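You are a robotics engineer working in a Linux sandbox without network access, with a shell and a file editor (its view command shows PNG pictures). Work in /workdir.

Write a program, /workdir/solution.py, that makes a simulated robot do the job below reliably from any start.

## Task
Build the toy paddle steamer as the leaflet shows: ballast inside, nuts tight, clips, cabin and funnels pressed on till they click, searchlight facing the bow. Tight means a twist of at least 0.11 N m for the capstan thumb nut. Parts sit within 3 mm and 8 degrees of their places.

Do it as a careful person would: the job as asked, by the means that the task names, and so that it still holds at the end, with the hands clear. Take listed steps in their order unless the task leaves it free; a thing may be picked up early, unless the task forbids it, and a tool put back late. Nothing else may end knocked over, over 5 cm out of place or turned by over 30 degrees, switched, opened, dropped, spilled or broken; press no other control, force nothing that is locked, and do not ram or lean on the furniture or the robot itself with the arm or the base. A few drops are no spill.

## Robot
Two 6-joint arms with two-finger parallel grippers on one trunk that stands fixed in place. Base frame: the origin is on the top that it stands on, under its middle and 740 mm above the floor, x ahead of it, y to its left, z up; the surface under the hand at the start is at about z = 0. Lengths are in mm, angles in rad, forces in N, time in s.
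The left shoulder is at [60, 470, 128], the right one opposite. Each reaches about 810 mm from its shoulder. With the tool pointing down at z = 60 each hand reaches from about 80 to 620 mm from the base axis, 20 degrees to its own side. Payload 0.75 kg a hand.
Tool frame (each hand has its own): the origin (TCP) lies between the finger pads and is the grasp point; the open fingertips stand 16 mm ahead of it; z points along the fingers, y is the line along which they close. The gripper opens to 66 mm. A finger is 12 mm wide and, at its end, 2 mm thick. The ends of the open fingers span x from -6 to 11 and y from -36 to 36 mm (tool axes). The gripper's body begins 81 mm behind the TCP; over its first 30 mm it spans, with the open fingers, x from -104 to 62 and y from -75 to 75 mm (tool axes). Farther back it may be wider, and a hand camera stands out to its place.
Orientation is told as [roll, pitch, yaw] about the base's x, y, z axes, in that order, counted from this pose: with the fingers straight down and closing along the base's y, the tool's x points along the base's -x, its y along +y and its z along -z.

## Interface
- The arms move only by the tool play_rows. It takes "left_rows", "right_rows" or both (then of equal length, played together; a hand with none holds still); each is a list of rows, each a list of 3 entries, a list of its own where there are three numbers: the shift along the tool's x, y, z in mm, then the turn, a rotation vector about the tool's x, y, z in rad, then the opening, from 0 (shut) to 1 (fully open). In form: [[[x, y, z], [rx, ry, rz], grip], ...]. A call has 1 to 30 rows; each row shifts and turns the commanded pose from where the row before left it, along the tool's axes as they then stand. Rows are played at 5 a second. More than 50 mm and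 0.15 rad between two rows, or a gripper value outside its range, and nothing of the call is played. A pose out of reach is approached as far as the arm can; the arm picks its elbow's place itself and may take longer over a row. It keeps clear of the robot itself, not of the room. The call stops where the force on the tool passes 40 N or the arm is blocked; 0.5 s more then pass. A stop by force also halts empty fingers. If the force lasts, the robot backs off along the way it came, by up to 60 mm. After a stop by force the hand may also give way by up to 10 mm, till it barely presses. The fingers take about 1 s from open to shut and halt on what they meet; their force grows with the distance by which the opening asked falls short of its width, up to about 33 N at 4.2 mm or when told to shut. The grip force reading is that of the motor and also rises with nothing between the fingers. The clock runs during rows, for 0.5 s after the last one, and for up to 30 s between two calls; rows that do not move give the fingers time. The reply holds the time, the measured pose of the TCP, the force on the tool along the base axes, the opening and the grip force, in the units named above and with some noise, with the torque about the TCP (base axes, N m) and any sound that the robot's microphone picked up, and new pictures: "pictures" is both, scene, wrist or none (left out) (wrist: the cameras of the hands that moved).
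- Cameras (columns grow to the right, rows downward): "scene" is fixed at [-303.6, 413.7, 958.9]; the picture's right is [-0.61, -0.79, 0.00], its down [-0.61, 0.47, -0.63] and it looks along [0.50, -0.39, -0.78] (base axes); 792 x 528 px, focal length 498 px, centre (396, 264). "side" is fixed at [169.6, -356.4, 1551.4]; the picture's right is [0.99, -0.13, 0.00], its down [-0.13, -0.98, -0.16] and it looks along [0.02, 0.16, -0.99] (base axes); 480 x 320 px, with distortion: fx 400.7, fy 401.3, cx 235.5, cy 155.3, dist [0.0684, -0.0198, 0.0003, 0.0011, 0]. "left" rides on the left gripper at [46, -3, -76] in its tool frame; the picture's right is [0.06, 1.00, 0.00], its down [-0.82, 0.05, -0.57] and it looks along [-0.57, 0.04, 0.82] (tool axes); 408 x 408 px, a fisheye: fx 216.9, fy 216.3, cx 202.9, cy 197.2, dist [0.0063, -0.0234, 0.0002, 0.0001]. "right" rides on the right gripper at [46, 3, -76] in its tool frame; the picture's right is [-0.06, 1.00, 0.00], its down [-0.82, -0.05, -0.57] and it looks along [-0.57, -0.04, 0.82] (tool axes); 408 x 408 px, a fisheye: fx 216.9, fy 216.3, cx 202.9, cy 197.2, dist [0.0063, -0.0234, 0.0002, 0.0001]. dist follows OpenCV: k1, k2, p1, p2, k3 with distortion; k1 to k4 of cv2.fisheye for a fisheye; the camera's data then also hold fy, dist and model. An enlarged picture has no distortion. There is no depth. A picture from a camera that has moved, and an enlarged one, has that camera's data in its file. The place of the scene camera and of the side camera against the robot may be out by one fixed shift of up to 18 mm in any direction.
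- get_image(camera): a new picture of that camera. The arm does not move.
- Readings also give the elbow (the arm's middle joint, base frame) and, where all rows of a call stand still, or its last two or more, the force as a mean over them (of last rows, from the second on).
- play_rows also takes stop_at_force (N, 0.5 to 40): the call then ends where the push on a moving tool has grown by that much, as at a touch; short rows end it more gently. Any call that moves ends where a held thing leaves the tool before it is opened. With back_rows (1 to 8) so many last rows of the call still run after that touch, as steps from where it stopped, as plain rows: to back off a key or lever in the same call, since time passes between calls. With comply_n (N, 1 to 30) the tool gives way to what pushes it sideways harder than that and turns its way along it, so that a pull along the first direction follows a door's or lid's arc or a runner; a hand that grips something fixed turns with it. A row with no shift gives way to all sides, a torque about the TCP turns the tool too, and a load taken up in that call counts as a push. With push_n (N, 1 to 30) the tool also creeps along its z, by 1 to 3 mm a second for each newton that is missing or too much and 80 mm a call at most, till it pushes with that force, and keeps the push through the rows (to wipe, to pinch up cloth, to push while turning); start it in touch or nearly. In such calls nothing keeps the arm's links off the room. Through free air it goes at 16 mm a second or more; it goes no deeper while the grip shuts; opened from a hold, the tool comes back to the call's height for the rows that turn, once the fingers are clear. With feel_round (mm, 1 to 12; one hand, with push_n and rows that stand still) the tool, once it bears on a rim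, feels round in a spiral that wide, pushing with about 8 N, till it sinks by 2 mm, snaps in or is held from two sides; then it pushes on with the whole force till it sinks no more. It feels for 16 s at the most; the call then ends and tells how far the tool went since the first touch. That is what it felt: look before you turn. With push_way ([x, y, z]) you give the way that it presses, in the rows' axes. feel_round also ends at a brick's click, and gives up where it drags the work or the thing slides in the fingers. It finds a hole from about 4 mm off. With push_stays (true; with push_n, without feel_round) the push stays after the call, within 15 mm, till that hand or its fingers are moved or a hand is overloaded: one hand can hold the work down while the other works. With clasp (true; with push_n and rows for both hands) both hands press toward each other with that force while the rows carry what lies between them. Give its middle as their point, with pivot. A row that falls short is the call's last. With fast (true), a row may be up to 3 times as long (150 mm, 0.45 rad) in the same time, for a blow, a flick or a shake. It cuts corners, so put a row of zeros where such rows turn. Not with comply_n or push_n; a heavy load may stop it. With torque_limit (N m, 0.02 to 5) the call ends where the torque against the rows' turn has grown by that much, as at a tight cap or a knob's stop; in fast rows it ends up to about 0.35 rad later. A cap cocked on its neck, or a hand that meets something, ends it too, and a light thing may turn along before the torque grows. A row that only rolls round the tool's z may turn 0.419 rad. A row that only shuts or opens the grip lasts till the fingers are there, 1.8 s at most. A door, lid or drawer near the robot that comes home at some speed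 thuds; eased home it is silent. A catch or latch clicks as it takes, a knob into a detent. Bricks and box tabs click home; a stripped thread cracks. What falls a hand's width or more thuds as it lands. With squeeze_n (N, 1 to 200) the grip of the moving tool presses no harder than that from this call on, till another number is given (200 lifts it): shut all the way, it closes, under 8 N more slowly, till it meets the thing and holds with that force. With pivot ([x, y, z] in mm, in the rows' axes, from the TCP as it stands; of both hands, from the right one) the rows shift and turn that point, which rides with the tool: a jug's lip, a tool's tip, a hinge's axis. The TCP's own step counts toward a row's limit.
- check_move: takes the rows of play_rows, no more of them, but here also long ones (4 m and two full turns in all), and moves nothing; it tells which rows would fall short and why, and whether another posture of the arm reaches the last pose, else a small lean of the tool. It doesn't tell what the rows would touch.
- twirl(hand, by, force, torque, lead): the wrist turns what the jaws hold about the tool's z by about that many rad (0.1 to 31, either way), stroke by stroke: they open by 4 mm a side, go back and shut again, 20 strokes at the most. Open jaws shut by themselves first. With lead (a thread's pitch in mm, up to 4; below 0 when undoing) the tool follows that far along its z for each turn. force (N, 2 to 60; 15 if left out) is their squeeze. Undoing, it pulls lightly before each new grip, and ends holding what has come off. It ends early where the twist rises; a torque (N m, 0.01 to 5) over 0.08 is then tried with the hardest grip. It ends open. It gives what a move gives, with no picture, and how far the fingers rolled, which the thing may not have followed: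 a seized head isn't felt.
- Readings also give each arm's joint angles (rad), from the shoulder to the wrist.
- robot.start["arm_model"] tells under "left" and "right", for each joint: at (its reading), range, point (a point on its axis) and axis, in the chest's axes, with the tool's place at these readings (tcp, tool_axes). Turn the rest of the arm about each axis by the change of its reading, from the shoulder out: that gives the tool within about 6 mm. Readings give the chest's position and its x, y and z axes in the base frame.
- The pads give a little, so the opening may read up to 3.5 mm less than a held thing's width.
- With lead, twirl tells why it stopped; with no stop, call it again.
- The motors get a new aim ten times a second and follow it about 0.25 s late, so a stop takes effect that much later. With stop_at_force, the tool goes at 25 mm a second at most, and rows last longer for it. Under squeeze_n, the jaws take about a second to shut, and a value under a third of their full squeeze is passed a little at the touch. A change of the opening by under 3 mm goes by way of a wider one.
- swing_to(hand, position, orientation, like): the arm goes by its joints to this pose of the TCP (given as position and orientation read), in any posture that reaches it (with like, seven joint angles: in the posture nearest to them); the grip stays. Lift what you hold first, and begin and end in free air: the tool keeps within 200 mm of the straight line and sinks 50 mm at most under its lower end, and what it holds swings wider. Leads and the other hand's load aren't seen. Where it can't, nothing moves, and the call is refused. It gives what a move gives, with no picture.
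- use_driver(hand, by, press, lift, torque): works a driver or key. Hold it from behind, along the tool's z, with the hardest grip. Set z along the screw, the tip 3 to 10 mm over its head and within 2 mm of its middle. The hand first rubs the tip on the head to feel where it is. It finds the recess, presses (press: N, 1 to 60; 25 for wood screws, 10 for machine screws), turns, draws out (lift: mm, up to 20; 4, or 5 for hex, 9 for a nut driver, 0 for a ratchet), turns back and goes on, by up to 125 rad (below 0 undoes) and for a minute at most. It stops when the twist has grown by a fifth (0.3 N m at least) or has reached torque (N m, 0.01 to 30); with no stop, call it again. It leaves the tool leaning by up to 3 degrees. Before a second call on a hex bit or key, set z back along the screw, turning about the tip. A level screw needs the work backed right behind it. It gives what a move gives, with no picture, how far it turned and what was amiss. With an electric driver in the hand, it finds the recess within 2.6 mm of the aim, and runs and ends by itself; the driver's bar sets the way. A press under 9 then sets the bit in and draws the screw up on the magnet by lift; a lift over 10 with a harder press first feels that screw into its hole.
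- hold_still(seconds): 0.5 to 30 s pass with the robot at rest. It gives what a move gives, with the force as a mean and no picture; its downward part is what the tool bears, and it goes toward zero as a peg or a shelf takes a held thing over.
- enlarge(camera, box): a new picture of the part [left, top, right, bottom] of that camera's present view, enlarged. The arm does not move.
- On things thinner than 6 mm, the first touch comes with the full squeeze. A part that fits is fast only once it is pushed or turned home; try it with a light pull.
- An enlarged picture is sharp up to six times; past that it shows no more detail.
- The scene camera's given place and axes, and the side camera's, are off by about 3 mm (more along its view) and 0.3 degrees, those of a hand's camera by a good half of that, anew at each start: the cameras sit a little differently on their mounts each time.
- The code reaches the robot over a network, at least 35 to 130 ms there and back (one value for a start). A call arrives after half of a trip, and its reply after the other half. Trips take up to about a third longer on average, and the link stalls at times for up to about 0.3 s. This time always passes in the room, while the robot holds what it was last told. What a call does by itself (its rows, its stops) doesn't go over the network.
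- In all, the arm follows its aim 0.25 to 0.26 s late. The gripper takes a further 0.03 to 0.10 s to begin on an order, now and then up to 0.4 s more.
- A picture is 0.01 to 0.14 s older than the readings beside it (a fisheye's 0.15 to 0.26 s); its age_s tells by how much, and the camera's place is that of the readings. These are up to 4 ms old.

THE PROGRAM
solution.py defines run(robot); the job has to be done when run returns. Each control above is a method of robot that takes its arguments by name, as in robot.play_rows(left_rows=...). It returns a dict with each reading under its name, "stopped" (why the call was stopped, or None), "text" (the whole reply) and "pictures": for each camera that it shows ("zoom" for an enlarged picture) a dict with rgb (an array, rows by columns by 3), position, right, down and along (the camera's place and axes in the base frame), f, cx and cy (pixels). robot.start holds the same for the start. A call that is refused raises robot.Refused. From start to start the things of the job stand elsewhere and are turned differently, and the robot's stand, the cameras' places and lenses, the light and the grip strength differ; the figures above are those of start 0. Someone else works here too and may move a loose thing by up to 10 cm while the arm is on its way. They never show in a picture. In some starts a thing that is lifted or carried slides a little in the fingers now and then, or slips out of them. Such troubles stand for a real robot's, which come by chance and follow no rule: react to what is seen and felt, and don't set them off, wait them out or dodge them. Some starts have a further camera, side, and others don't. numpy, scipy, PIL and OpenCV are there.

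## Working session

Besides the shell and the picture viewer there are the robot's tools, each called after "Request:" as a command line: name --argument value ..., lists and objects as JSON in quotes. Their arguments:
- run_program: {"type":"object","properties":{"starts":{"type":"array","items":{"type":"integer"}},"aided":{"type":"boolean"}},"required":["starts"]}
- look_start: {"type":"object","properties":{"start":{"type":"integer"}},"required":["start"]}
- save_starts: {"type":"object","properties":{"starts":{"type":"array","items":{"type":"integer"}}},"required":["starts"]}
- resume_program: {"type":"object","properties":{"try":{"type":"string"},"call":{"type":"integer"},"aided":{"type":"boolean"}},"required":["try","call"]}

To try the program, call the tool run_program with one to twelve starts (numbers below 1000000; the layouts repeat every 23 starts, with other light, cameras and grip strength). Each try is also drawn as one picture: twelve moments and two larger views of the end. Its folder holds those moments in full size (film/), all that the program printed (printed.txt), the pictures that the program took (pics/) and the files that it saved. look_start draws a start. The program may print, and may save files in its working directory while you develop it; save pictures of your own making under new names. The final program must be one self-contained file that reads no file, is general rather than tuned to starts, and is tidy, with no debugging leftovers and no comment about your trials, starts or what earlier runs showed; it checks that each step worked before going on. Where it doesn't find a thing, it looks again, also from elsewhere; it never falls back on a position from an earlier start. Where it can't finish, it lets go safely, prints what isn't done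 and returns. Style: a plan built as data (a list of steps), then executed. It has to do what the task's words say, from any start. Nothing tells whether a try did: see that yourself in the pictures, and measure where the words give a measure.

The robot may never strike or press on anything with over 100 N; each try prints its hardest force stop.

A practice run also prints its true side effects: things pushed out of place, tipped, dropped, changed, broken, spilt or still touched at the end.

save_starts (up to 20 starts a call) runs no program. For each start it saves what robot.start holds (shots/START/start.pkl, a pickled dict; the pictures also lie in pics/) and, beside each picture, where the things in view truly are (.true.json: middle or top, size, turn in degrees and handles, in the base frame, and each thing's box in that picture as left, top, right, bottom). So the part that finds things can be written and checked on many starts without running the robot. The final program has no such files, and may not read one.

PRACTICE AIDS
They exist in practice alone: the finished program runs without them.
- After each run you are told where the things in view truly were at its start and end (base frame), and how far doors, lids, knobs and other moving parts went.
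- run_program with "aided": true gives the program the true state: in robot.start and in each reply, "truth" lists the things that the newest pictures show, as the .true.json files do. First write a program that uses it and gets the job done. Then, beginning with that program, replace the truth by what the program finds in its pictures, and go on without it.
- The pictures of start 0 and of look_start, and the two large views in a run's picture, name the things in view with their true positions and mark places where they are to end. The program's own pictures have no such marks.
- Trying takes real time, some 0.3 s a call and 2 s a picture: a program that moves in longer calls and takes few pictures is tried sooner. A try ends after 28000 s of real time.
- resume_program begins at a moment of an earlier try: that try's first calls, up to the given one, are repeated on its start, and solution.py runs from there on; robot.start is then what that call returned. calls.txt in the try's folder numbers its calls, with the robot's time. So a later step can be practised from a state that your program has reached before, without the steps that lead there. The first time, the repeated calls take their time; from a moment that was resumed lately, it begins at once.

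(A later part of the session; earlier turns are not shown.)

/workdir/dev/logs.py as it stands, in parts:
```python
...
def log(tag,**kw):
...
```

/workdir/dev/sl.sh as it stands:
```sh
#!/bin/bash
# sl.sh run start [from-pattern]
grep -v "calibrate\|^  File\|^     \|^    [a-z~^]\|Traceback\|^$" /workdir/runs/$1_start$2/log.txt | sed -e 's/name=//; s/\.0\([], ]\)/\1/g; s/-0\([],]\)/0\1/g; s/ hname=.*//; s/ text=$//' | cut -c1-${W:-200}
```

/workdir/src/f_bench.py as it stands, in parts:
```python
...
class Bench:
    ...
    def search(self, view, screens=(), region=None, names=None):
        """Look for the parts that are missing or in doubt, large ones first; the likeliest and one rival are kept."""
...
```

View /workdir/pics/m.png

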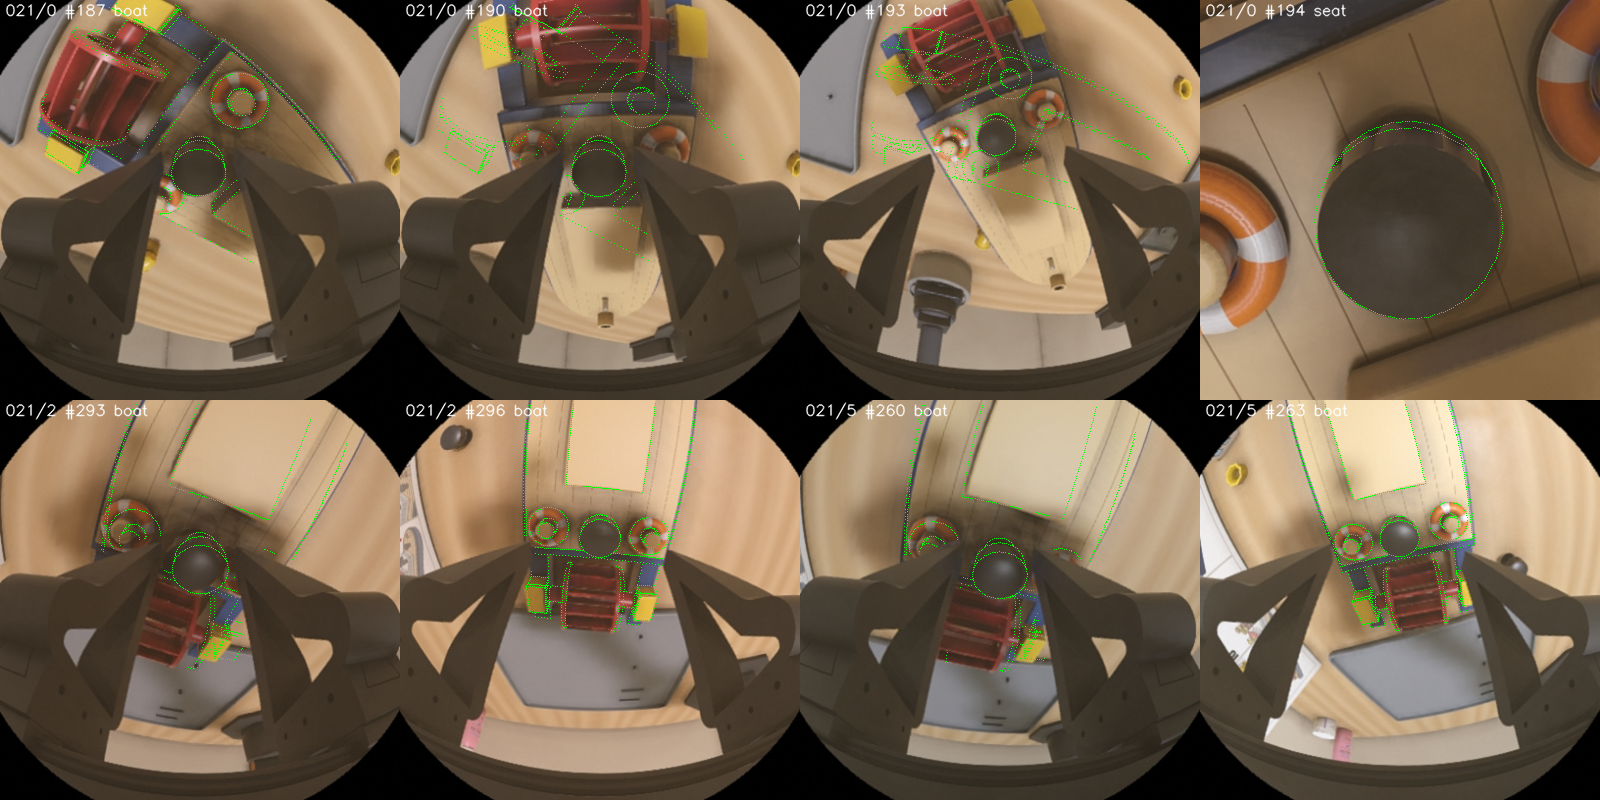

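```bash
cd /workdir && W=140 dev/sl.sh 021 2 | sed -n '/== step 2/,/== step 4/p' | grep -v "boat" | head -75 | cut -d' ' -f1,4-; echo; W=150 dev/sl.sh 021 5 | sed -n '/== step 4/,/== step 5/p' | grep -v "boat\|locate\|close" | cut -d' ' -f1,4- | head -60
```

```text
== port clip call 155 t 262 cpu 18
#67 plan clip cost=0.03 lean=0 yaw=270 side=left at=[292.74,499.16,-0.91] relay=None
#68 locate clip score=0.89 moved=[4,0.16,0.35,-0.04,0,0.02]
#69 close clip score=0.86 moved=[0.44,1.29,0.11,0.12,0.01,0.05]
#70 grip clip width=27 miss=[0.23,-0.23,-0.14,0,0,0] shift=[-0.19,-0.01,-0.21,0,0,0]
#72 held clip support=[0.5,0.84] seen=181 moved=[-7.26,-0.74,18.37,0,-0.19,-0.01]
#73 mouth hull support=0.95 seen=310 moved=[-0.19,0,0.77,0,0.01,0]
#74 held clip support=[0.86,0.92] seen=183 moved=[0.48,0.27,-0.41,-0.01,-0.01,-0.01]
#75 mouth hull support=0.87 seen=80 moved=[1.34,0.3,0.12,0,0,0]
#76 trim tries=5 miss=[0.1,-0.84,0,-0.5,0.69,-0.12] above=4.77
#77 dip clip miss=[-0.85,0.02,-10.07,1.26,0.51,0.24]
#78 press newtons=8 left=-6.62 force=[0.77,-0.85,3.26] heard=
#79 press newtons=14 left=-12.85 force=[-1.45,1.25,12.74] heard=
#80 press newtons=20 left=-18.07 force=[-3.8,3.58,20.2] heard=
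#81 press newtons=26 left=-22.98 force=[-2.23,3.15,26.42] heard=
#83 held clip support=[0.62,0.98] seen=139 moved=[2.54,0.02,-13.41,-0.01,-0.07,0.02]
#84 mouth hull support=0.89 seen=181 moved=[0.83,0.11,-0.15,0,0,0.04]
#85 held clip support=[1.04,1] seen=134 moved=[-1.27,-0.08,0.02,0,-0.08,0]
#86 mouth hull support=0.88 seen=104 moved=[0.31,-0.27,0.13,0,0,-0.01]
#87 trim tries=5 miss=[0.66,-0.15,0,0.25,4.21,-0.29] above=5.51
#88 dip clip miss=[0.59,0.62,-9.09,0.64,-3.25,-0.49]
#89 press newtons=8 left=-3.51 force=[0.46,-0.95,3.31] heard=
#90 press newtons=14 left=-7.92 force=[1.01,-0.46,13.73] heard=
#91 press newtons=20 left=-9.1 force=[-0.68,2.49,23.42] heard=
#92 press newtons=26 left=-9.71 force=[-1.98,2.13,33.09] heard=
#94 held clip support=[1.05,1.05] seen=132 moved=[-0.48,0.1,-0.15,0,-0.01,0]
#95 mouth hull support=0 seen=0 moved=[0,0,0,0,0,0]
#96 held clip support=[1.06,1.05] seen=131 moved=[-0.04,0.07,0.08,0,-0.02,0]
#97 mouth hull support=0.99 seen=9 moved=[0.07,0,0,0,0,0]
#98 trim tries=0 miss=[0.31,-0.05,0,-0.01,0.95,-0.14] above=4.94
#99 dip clip miss=[-1.95,0.49,-11.63,1.15,0.37,0.17]
#100 press newtons=8 left=-5.64 force=[1.21,-2.17,3.02] heard=
#101 press newtons=14 left=-7.55 force=[-1.08,0.37,15.51] heard=
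#102 press newtons=20 left=-8.84 force=[-2.05,2.04,22.57] heard=
#103 press newtons=26 left=-8.94 force=[-2.47,1.39,29.78] heard=
#105 held clip support=[1.05,0.95] seen=130 moved=[0.09,0.03,0.32,0,0,0]
#106 mouth hull support=0.84 seen=110 moved=[1.69,-0.05,0.01,0,0,0]
#107 held clip support=[1.05,1.01] seen=91 moved=[-0.13,0.02,0.2,0,0,0]
#108 mouth hull support=0.97 seen=62 moved=[0.49,0.03,0,0,0,-0.01]
#109 trim tries=1 miss=[0.04,0.13,0,0.14,0.03,-0.28] above=6.16
#110 dip clip miss=[-0.64,1.01,-8.9,0.76,1.35,0.11]
#111 press newtons=8 left=-3.21 force=[1.4,-1.79,3.03] heard=
#112 press newtons=14 left=-7.71 force=[-1.04,1.76,13.68] heard=
#113 press newtons=20 left=-9.31 force=[0.68,1.67,24.57] heard=
#114 press newtons=26 left=-9.4 force=[-1.13,1.69,30.31] heard=
#116 held clip support=[1.03,1.03] seen=92 moved=[-0.27,0.01,-0.11,0,0,0]
#117 mouth hull support=1.01 seen=37 moved=[1.79,0.16,0,0,0,0]
#118 held clip support=[1.06,1.06] seen=91 moved=[-0.23,0,0.07,0,0,0]
#119 mouth hull support=0 seen=0 moved=[0,0,0,0,0,0]
#120 trim tries=5 miss=[0.84,-0.14,0,0.49,0.18,0.15] above=5.71
#121 dip clip miss=[0.75,-0.68,-11.05,0.46,0.7,0.27]
#122 press newtons=8 left=-7.46 force=[-0.85,0.12,2.2] heard=
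#123 press newtons=14 left=-8.85 force=[0.2,0.89,17.6] heard=
#124 press newtons=20 left=-10.24 force=[-3.9,4.02,23.38] heard=
#125 press newtons=26 left=-10.54 force=[-6.25,5.49,31.04] heard=
#127 held clip support=[1.05,1.06] seen=90 moved=[0.42,0.01,0.18,0,0,0]
#128 mouth hull support=0 seen=0 moved=[0,0,0,0,0,0]
#129 held clip support=[1.05,1.06] seen=90 moved=[-0.33,0,-0.17,0,0,0]
#130 mouth hull support=0.99 seen=45 moved=[0.46,0.02,0,0,0,0]
#131 trim tries=5 miss=[0,0.02,0,-0.19,0.8,0.15] above=5.12
#132 dip clip miss=[2.93,-0.34,-10.34,1.03,-0.03,0.35]
#133 press newtons=8 left=-5.25 force=[-0.25,-1.03,2.74] heard=
#134 press newtons=14 left=-8.14 force=[1.78,-1.02,16.95] heard=
#135 press newtons=20 left=-9.43 force=[0.43,1.5,24.89] heard=
#136 press newtons=26 left=-9.63 force=[3.4,-1.01,36.1] heard=
#138 held clip support=[1.03,1.04] seen=89 moved=[0.09,-0.01,0.01,0,0,0]
#139 mouth hull support=0 seen=0 moved=[0,0,0,0,0,0]
#140 held clip support=[1.06,1.07] seen=89 moved=[-0.04,0.01,-0.03,0,0,0]
#141 mouth hull support=1.02 seen=44 moved=[0.5,0.02,0,0,0,-0.01]
#142 trim tries=2 miss=[0.24,-0.07,0,0.55,-0.2,0.29] above=6.94
#143 dip clip miss=[-2.65,0.27,-10.42,0.49,1.61,-0.29]
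#144 press newtons=8 left=-5.74 force=[-2.09,0.27,1.97] heard=
#145 press newtons=14 left=-8.74 force=[1.35,-0.56,15.44] heard=
#146 press newtons=20 left=-10.14 force=[0.12,0.51,24.29] heard=
#147 press newtons=26 left=-10.24 force=[-0.14,0.44,30.98] heard=

== deck call 230 t 369 cpu 20
#106 plan deck cost=0.57 lean=-10 yaw=0 side=left at=[418.33,329.58,3.9] relay=None
#109 grip deck width=46.2 miss=[0.25,-0.65,0.3,0,-0.01,0] shift=[-0.2,-0.1,0.67,0,0,0]
#111 held deck support=[0.74,0.74] seen=247 moved=[0.21,-0.05,-0.39,0.01,0,0]
#112 mouth hull support=0 seen=0 moved=[0,0,0,0,0,0]
#113 held deck support=[0.73,0.72] seen=246 moved=[-0.37,0.01,0.31,0,-0.01,0]
#114 mouth hull support=0 seen=0 moved=[0,0,0,0,0,0]
#115 trim tries=5 miss=[1.98,0.25,0,0.48,0.23,0.09] above=13.76
#116 dip deck miss=[0.69,0.47,0.98,0.55,-0.31,-0.08]
#117 dip deck miss=[1.04,0.58,0.99,0.44,-0.3,-0.02]
#118 dip deck miss=[2.83,2.62,1.59,0.2,-0.81,0.13]
#120 held deck support=[0.75,0.75] seen=247 moved=[-0.02,0.1,-0.1,0,-0.01,0]
#121 mouth hull support=0 seen=0 moved=[0,0,0,0,0,0]
#122 held deck support=[0.76,0.76] seen=247 moved=[-0.05,-0.14,0.01,0,0,0]
#123 mouth hull support=0 seen=0 moved=[0,0,0,0,0,0]
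#124 trim tries=4 miss=[0.22,0.29,0,0.27,0.32,-0.14] above=5.81
#125 dip deck miss=[3.18,0.32,1.22,-0.33,-0.2,0.12]
#126 dip deck miss=[4.33,0.62,0.93,-0.44,-0.2,0.24]
#127 dip deck miss=[4.68,0.55,1.44,-0.56,-0.31,-0.03]
#129 held deck support=[0.75,0.75] seen=246 moved=[-0.12,-0.1,-0.37,0,0,0]
#130 mouth hull support=0 seen=0 moved=[0,0,0,0,0,0]
#131 held deck support=[0.75,0.75] seen=247 moved=[0.08,0.06,0.36,0,0,0]
#132 mouth hull support=0 seen=0 moved=[0,0,0,0,0,0]
#133 trim tries=3 miss=[0.24,0.03,0,-0.21,0.11,-0.07] above=4.49
#134 dip deck miss=[-0.75,0.35,1.16,0.5,-0.23,0.09]
#135 dip deck miss=[-0.5,0.17,1.06,0.62,-0.12,0.47]
#136 dip deck miss=[-1.73,0.56,1.63,0.91,-0.3,0.5]
#138 held deck support=[0.76,0.76] seen=245 moved=[-0.21,-0.07,-0.09,0,-0.02,0]
#139 mouth hull support=0 seen=0 moved=[0,0,0,0,0,0]
#140 held deck support=[0.77,0.77] seen=244 moved=[-0.33,0.02,-0.46,0,0,0]
#141 mouth hull support=0 seen=0 moved=[0,0,0,0,0,0]
#142 trim tries=5 miss=[0.07,0.64,0,-0.08,0.43,-0.02] above=5.11
#143 dip deck miss=[-0.33,1.25,1.16,0.71,-0.55,0.04]
#144 dip deck miss=[1.02,1.73,1.39,0.36,-0.54,-0.07]
#145 dip deck miss=[0.82,0.78,1.5,0.36,-0.31,-0.45]
#147 held deck support=[0.76,0.76] seen=245 moved=[-0.09,0.16,-0.05,0,-0.01,0]
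#148 mouth hull support=0 seen=0 moved=[0,0,0,0,0,0]
#149 held deck support=[0.78,0.79] seen=255 moved=[-0.51,-0.38,-1.43,-0.04,-0.03,0]
#150 mouth hull support=0 seen=0 moved=[0,0,0,0,0,0]
#151 trim tries=5 miss=[0.36,0.32,0,1.99,2.54,0.03] above=5.91
#152 dip deck miss=[0.68,-0.21,1.16,-1.19,-2.44,-0.18]
#153 dip deck miss=[1.14,-0.02,-1.32,-1.3,-2.38,-0.07]
#154 dip deck miss=[-0.12,-0.87,-1.95,-0.9,-2.27,-0.15]
#155 trouble what=Trouble('the deck cannot be brought there as it is held')
#156 held deck support=[0.75,0.76] seen=253 moved=[0.03,0.32,0.41,0,0.01,0]
#157 down deck z=3.99
#158 plan deck cost=0.01 lean=0 yaw=180 side=right at=[130.63,-78.75,0] relay=None
#161 grip deck width=46.1 miss=[-0.19,-0.06,-0.2,0,0,0] shift=[0.19,-0.4,-0.41,0,0,0]
#164 held deck support=[0.77,0.77] seen=268 moved=[-0.41,0.4,0.05,-0.01,0,0]
#165 mouth hull support=0 seen=0 moved=[0,0,0,0,0,0]
#166 held deck support=[0.75,0.61] seen=269 moved=[0.03,-0.31,0.04,-0.01,0,0]
#167 mouth hull support=0 seen=0 moved=[0,0,0,0,0,0]
#168 trim tries=5 miss=[-0.92,0.42,0,-0.13,-0.04,0] above=6.01
#169 dip deck miss=[-0.41,0.41,-3.5,-0.74,0.78,-0.05]
#170 dip deck miss=[-0.19,0.41,-5.29,-0.73,0.96,-0.16]
#171 press newtons=2 left=10.43 force=[0.07,-0.03,-0.41] heard=
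#172 press newtons=4 left=9.94 force=[-0.87,-2.03,1.68] heard=
#175 held deck support=[0.61,0.59] seen=274 moved=[1.29,0.44,-1.67,0.01,0.03,0]
#176 mouth hull support=0 seen=0 moved=[0,0,0,0,0,0]
#177 held deck support=[0.68,0.54] seen=267 moved=[0.49,-0.25,1.14,-0.01,0.03,0]
```

```bash
cd /workdir && python3 dev/lg.py 021_start2 68 69 72 74 77 83 88 96 w=1600; cp pics/m.png pics/a.png; python3 dev/lg.py 021_start5 110 113 116 124 w=1600;  W=150 dev/sl.sh 021 5 | sed -n '/== step 4/,/== step 5/p' | grep "boat" | cut -d' ' -f1,4- | head -30; W=150 dev/sl.sh 021 5 | sed -n '/^#177/,/== step 5/p' | cut -d' ' -f1,4- | head -20
```

```text
#110 boat support=0.97 moved=[2.21,-2.18,-0.51,0.01,0,0.01]
#119 boat support=0.99 moved=[0.44,-0.02,0.08,0,0,0]
#128 boat support=0.99 moved=[-0.19,-0.05,-0.18,0,0,0]
#137 boat support=0.99 moved=[-0.04,0.02,0.03,0,0,0]
#146 boat support=0.99 moved=[0.2,1.76,-0.08,0,0,0]
#162 boat support=0.97 moved=[-2.27,0.04,0.09,0,0,0]
#163 boat support=0.97 moved=[0.07,1.62,0.16,0,0,-0.01]
#173 boat support=0.98 moved=[0.33,-1.11,-0.72,0,0,0.01]
#174 boat support=0.96 moved=[-0.22,1.83,0.64,0,0,-0.01]
#183 boat support=0.98 moved=[0,-0.26,-0.04,0,0,0]
#184 boat support=0.98 moved=[-0.52,1.67,-0.01,0,0,-0.01]
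#193 boat support=0.84 moved=[1.71,3.31,0.58,-0.01,0,-0.01]
#177 held deck support=[0.68,0.54] seen=267 moved=[0.49,-0.25,1.14,-0.01,0.03,0]
#178 mouth hull support=0 seen=0 moved=[0,0,0,0,0,0]
#179 trim tries=3 miss=[0.28,-0.23,0,0.69,-0.45,0.06] above=6.24
#180 dip deck miss=[1.16,-0.4,1.63,-1.25,0.66,-0.05]
#181 dip deck miss=[1.68,-0.69,1.62,-1.19,0.66,-0.05]
#182 dip deck miss=[1.3,-0.09,1.76,-1.37,0.55,-0.29]
#183 boat support=0.98 moved=[0,-0.26,-0.04,0,0,0]
#184 boat support=0.98 moved=[-0.52,1.67,-0.01,0,0,-0.01]
#185 held deck support=[0.7,0.79] seen=269 moved=[-2.34,0.15,1.12,0.01,-0.03,0.01]
#186 mouth hull support=0 seen=0 moved=[0,0,0,0,0,0]
#187 held deck support=[0.78,0.61] seen=266 moved=[-0.11,-0.26,-0.71,0,0,0]
#188 mouth hull support=0 seen=0 moved=[0,0,0,0,0,0]
#189 trim tries=5 miss=[-0.39,0.27,0,-0.28,0.04,-0.11] above=6.81
#190 dip deck miss=[-1.05,-0.05,-13.48,-1.26,1.14,-0.08]
#191 press newtons=2 left=6.17 force=[-2.88,-5.44,-0.54] heard=
#192 press newtons=4 left=3.47 force=[-3.77,-6.13,0.52] heard=
#193 boat support=0.84 moved=[1.71,3.31,0.58,-0.01,0,-0.01]
#194 seat deck support=0.88 paint=0.94 across=2.38 along=-0.36 turn=[1.69,-0.16,0.07]
== port life ring call 450 t 707 cpu 23
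```

View /workdir/pics/a.png

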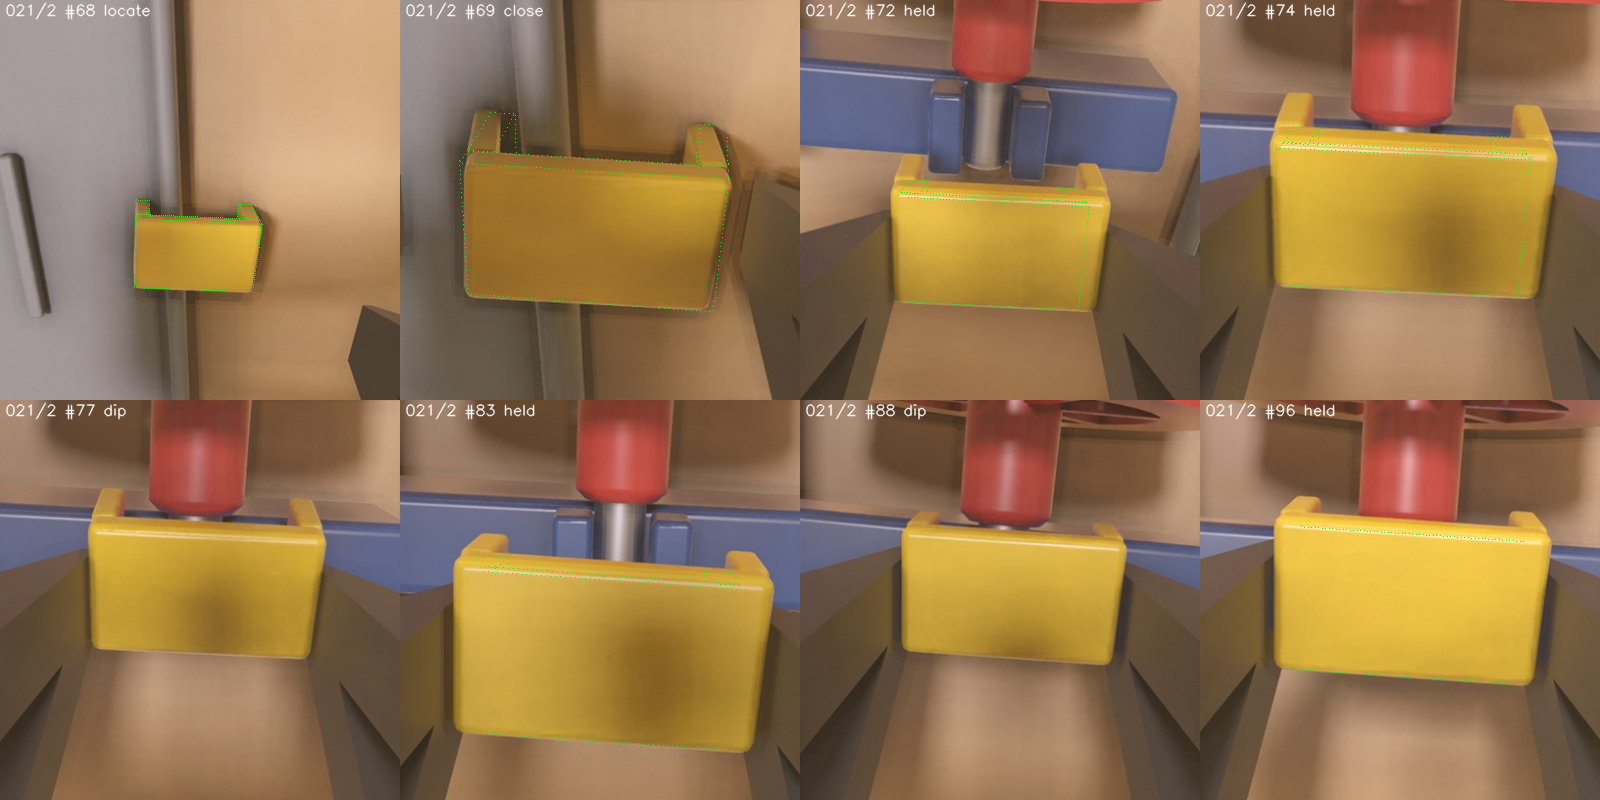

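View /workdir/pics/m.png

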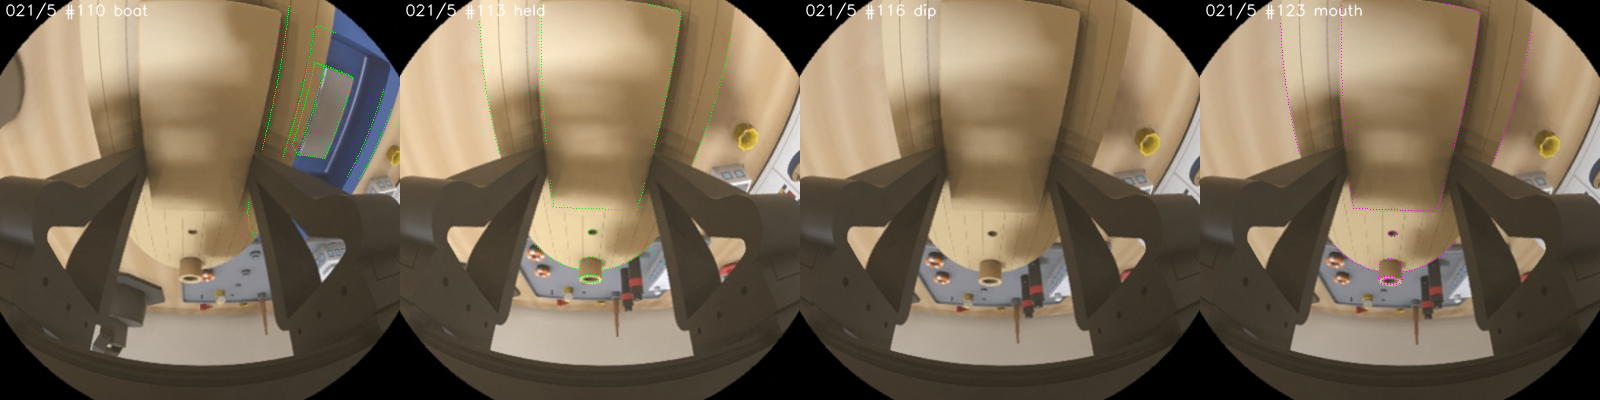

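```bash
cd /workdir && cat > dev/st.py <<'EOF'
# st.py RUN [starts] [step=k] : per-step summary of a run's logs
import sys,re,glob
run=sys.argv[1];only=[a[5:] for a in sys.argv if a.startswith('step=')];starts=[a for a in sys.argv[2:] if a.isdigit()]
files=[f'/workdir/runs/{run}_start{s}/log.txt' for s in starts] or sorted(glob.glob(f'/workdir/runs/{run}_start*/log.txt'))
rows={}
def num(l,k): return eval(re.search(k+r'=(\[.*?\]|\S+)',l).group(1))
for f in files:
    s=f.split('start')[1].split('/')[0];step=None
    for l in open(f):
        if l.startswith('=='): step=' '.join(l.split()[2:-6]);rows.setdefault(step,{})[s]=[];continue
        if step is None: continue
        o=rows[step][s];w=l.split()
        if l.startswith('   STOPPED'): o.append('STOP:'+l.split('): ')[-1][:22])
        if not l.startswith('#'): continue
        if w[3]=='plan': o.append(re.search(r'side=(.)',l).group(1).upper()+f"{num(l,'cost'):.0f}/{num(l,'lean'):.0f}"+('' if 'relay=None' in l else '>'))
        if w[3]=='trim': m=num(l,'miss');o.append(f"|t{num(l,'tries')}:{(m[0]**2+m[1]**2)**.5:.1f}")
        if w[3]=='dip': m=num(l,'miss');o.append(f"({m[0]:.1f},{m[1]:.1f},{m[2]:.0f})")
        if w[3]=='press': o.append(f"p{num(l,'left'):.1f}"+'*'*('snap' in l))
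        if w[3]=='seat': t=num(l,'turn');o.append(f"S[{num(l,'support'):.2f} {num(l,'across'):.1f} {num(l,'along'):.1f} {sum(x*x for x in t)**.5:.0f}]")
        if w[3]=='trouble': o.append('!'+l.split('what=')[1].strip()[:45])
        if w[3]=='tight': o.append('T'+str(num(l,'twists')[-5:]))
for step,r in rows.items():
    if only and step.split()[0] not in only[0].split(','): continue
    print(step)
    for s,o in r.items(): print(f'  {s:>3}',' '.join(o)[:330])
EOF
python3 dev/st.py 021 step=0,1,2,3,4,5,6
```

```text
0 paddle wheel
    0 L1/10 |t5:0.8 (-1.8,-1.2,-10) p0.5 S[0.79 1.0 4.1 0]
    1 L0/0 |t1:0.1 (-0.7,1.8,-11) p0.1 S[0.75 0.1 3.6 1]
    2 L0/0 L0/0 |t5:0.5 (-0.7,-0.5,-10) p0.9 S[0.80 0.9 3.5 3]
    3 L0/0 |t0:0.4 (-0.2,0.0,-11) p-1.2 S[0.81 1.2 3.2 1]
    5 L0/0 |t2:0.4 (-1.7,-1.1,-11) p0.4 S[0.82 1.1 3.9 1]
    6 L0/0 |t5:2.9 (-1.6,0.1,-9) p1.6 S[0.77 0.5 3.9 1]
1 ballast
    0 L1/-10 |t3:0.1 (-0.0,-0.6,-2) p2.0 S[0.94 0.4 1.2 2]
    1 L26/10 |t2:0.4 (1.4,0.1,1) p6.3 p8.5 |t4:0.2 (2.0,0.3,-4) p1.8 S[0.93 0.5 0.8 5]
    2 L81/20 L1/0 |t5:1.4 (-0.1,-0.3,-0) p3.8 p2.8 S[0.98 0.4 0.7 1]
    3 L2/0 |t5:0.7 (-0.1,-0.6,-1) p3.0 S[0.97 0.3 0.8 1]
    5 L1/0 |t5:0.9 (-0.0,-1.4,3) p5.8 p5.2 |t3:0.1 (-0.1,0.8,-1) p1.2 S[0.95 0.4 1.8 4]
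    6 L1/0 |t5:0.4 (-0.7,-0.2,0) p2.6 S[0.98 0.1 1.3 4]
2 port clip
    0 L0/0 |t4:0.2 (-0.4,0.2,-6) p-0.8* S[0.95 0.4 1.7 4]
    1 L0/0 |t4:0.2 (-2.0,0.4,-10) p-0.1* S[0.96 0.5 1.4 4]
    2 L0/0 |t5:0.8 (-0.8,0.0,-10) p-6.6 p-12.8 p-18.1 p-23.0 |t5:0.7 (0.6,0.6,-9) p-3.5 p-7.9 p-9.1 p-9.7 |t0:0.3 (-1.9,0.5,-12) p-5.6 p-7.5 p-8.8 p-8.9 |t1:0.1 (-0.6,1.0,-9) p-3.2 p-7.7 p-9.3 p-9.4 |t5:0.9 (0.8,-0.7,-11) p-7.5 p-8.8 p-10.2 p-10.5 |t5:0.0 (2.9,-0.3,-10) p-5.2 p-8.1 p-9.4 p-9.6 |t2:0.2 (-2.6,0.3,-10) p-5.7 p-8.7 p-10.1
    3 L0/0 |t5:1.6 (-1.8,1.4,-9) p-1.0* S[0.96 0.6 1.2 4]
    5 L0/0 |t5:0.4 (-0.4,0.4,-10) p-1.3* S[0.96 0.4 1.5 4]
    6 L0/0 |t5:0.4 (-0.2,-0.1,-11) p-1.1* S[0.96 0.7 2.0 3]
3 starboard clip
    0 L0/0 |t5:1.5 (-0.2,0.9,-11) p-0.7* S[0.94 0.8 1.5 4]
    1 L1/-10 |t4:0.2 (-1.1,0.7,-8) p-1.1 p-1.9 p-3.6 p-4.5 |t2:0.2 (2.1,0.1,-11) p-1.0* S[0.93 0.9 1.2 1]
    2 L1/10 !Missing('the clip is not where it was') L1/10 |t5:1.2 (-0.8,-0.1,-9) p0.9* S[0.96 1.1 -0.1 9] S[0.98 0.4 -0.6 4]
    3 L0/0 |t2:0.4 (-0.9,0.5,-10) p-0.7* S[0.94 1.0 0.8 4]
    5 L0/0 L0/0 L0/0 |t3:0.0 (-0.3,0.1,-9) p-1.2* S[0.95 0.8 1.7 4]
    6 L1/10 |t5:0.7 (-1.3,1.8,-11) p-1.4* S[0.98 1.4 -0.2 10] S[0.89 1.0 1.1 6]
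4 deck
    0 L3/20 |t5:0.5 (1.3,0.5,-11) p0.9 S[0.78 0.5 0.2 0]
    1 L0/0 |t2:0.4 (2.4,2.4,3) (2.6,2.7,3) (2.9,4.2,3) |t1:0.3 (2.1,1.5,3) (3.6,2.4,2) (3.6,4.1,3) |t0:0.2 (-1.2,-0.3,-9) p4.4 p3.9 S[0.85 1.0 0.0 1]
    2 L0/0 |t5:0.8 (1.7,0.1,3) (2.7,0.4,3) (1.7,-0.6,3) |t5:0.3 (2.7,0.8,3) (3.4,1.4,3) (4.2,1.0,4) |t5:0.9 (-0.8,-1.2,-10) p4.6 p3.7 S[0.85 1.0 0.4 0]
    3 L0/0 |t5:0.5 (-2.2,-1.4,2) (-2.5,-1.5,2) (-4.7,-3.0,2) |t3:0.2 (1.8,0.2,-5) p1.2 S[0.85 0.1 0.8 0]
    5 L1/-10 |t5:2.0 (0.7,0.5,1) (1.0,0.6,1) (2.8,2.6,2) |t4:0.4 (3.2,0.3,1) (4.3,0.6,1) (4.7,0.6,1) |t3:0.2 (-0.8,0.3,1) (-0.5,0.2,1) (-1.7,0.6,2) |t5:0.6 (-0.3,1.2,1) (1.0,1.7,1) (0.8,0.8,2) |t5:0.5 (0.7,-0.2,1) (1.1,-0.0,-1) (-0.1,-0.9,-2) !Trouble('the deck cannot be brought there as  R0/0 |t5:1.0 (-0.4,0.4,-4) (-0.2,0.4,-5) p10.4
    6 L0/0 |t3:0.3 (-0.4,-0.1,-2) (-0.8,0.3,-4) p4.2 p3.9 S[0.83 0.9 0.5 1]
5 port life ring
    0 R0/0 |t5:1.3 (0.6,0.6,0) (0.2,0.4,-9) p4.6 p4.8 S[1.01 0.5 -0.8 2]
    1 R4/20 |t5:0.5 (-0.0,0.7,-10) p2.0 S[1.00 0.9 -1.2 4]
    2 R6/30 |t1:0.3 (-1.8,-0.1,2) (-1.8,-0.6,-6) p6.3 p6.0 |t1:0.3 (1.0,-1.6,-7) p4.5 p3.0 S[0.99 0.2 -2.4 7]
    3 R5/20 |t4:0.4 (0.6,-0.1,-10) p1.9 S[1.00 0.5 -1.2 4]
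    5 R2/10 |t5:0.5 (-0.5,-0.2,-4) p0.7 S[1.01 0.5 0.3 2]
    6 R5/20 |t4:0.2 (0.5,-0.6,-4) p4.7 p6.5 S[1.00 0.2 -1.0 4]
6 starboard life ring
    0 R0/0 |t5:0.4 (1.2,-2.0,-1) (0.3,-2.3,-8) p1.8 S[1.00 0.2 -0.0 1]
    1 R3/20 |t5:1.3 (-0.9,2.0,-1) (-1.1,1.2,-10) p1.8 S[1.00 0.5 -1.1 4]
    2 R4/20 |t3:0.2 (0.1,0.6,-9) p1.5 S[0.96 0.2 -1.0 4]
    3 R3/20 |t2:0.3 (1.4,-0.5,-9) p-0.9 S[0.99 0.8 0.6 3]
    5 R1/0 |t5:1.2 (1.4,0.2,-6) p0.1 S[1.00 0.9 0.8 2]
    6 R3/20 |t2:0.3 (1.7,0.5,-7) p3.9 p3.8 S[0.98 0.4 -0.7 8]
```

```bash
cd /workdir; ls; wc -l src/*.py; ls dev; ls runs | tail -20; df -h . | tail -1
```

```text
bak
dev
pics
runs
shots
solution.py
src
start0
   209 src/a_geometry.py
   178 src/b_models.py
   369 src/c_vision.py
   311 src/d_arm.py
   121 src/e_search.py
   251 src/f_bench.py
    64 src/g_survey.py
   291 src/h_job.py
   363 src/i_build.py
    33 src/j_plan.py
  2190 total
base.py
build.py
bundle.py
c1.py
cal.pkl
cal1.py
cal2.py
cal3.py
cal4.py
cal5.py
cal6.py
cal7.py
cal_0.01.pkl
cal_3.pkl
ed.py
f1.py
fit1.py
fit2.py
fit3.py
fit4.py
fit5.py
fr1.py
kin.py
lg.py
lib.py
logs.py
mont.py
p1.py
params.json
pm.py
run11.py
run15.py
run16.py
run20.py
run7.py
run8.py
s1.py
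s2.py
s3.py
sl.sh
st.py
sv.py
tj.py
tr.py
013_start0
013_start1
013_start4
014_start0
014_start1
014_start4
014_start5
014_start6
015_start5
016_start5
017_start5
018_start5
019_start5
020_start5
021_start0
021_start1
021_start2
021_start3
021_start5
021_start6
/dev/vda        252G  2.8G   79G   4% /
```

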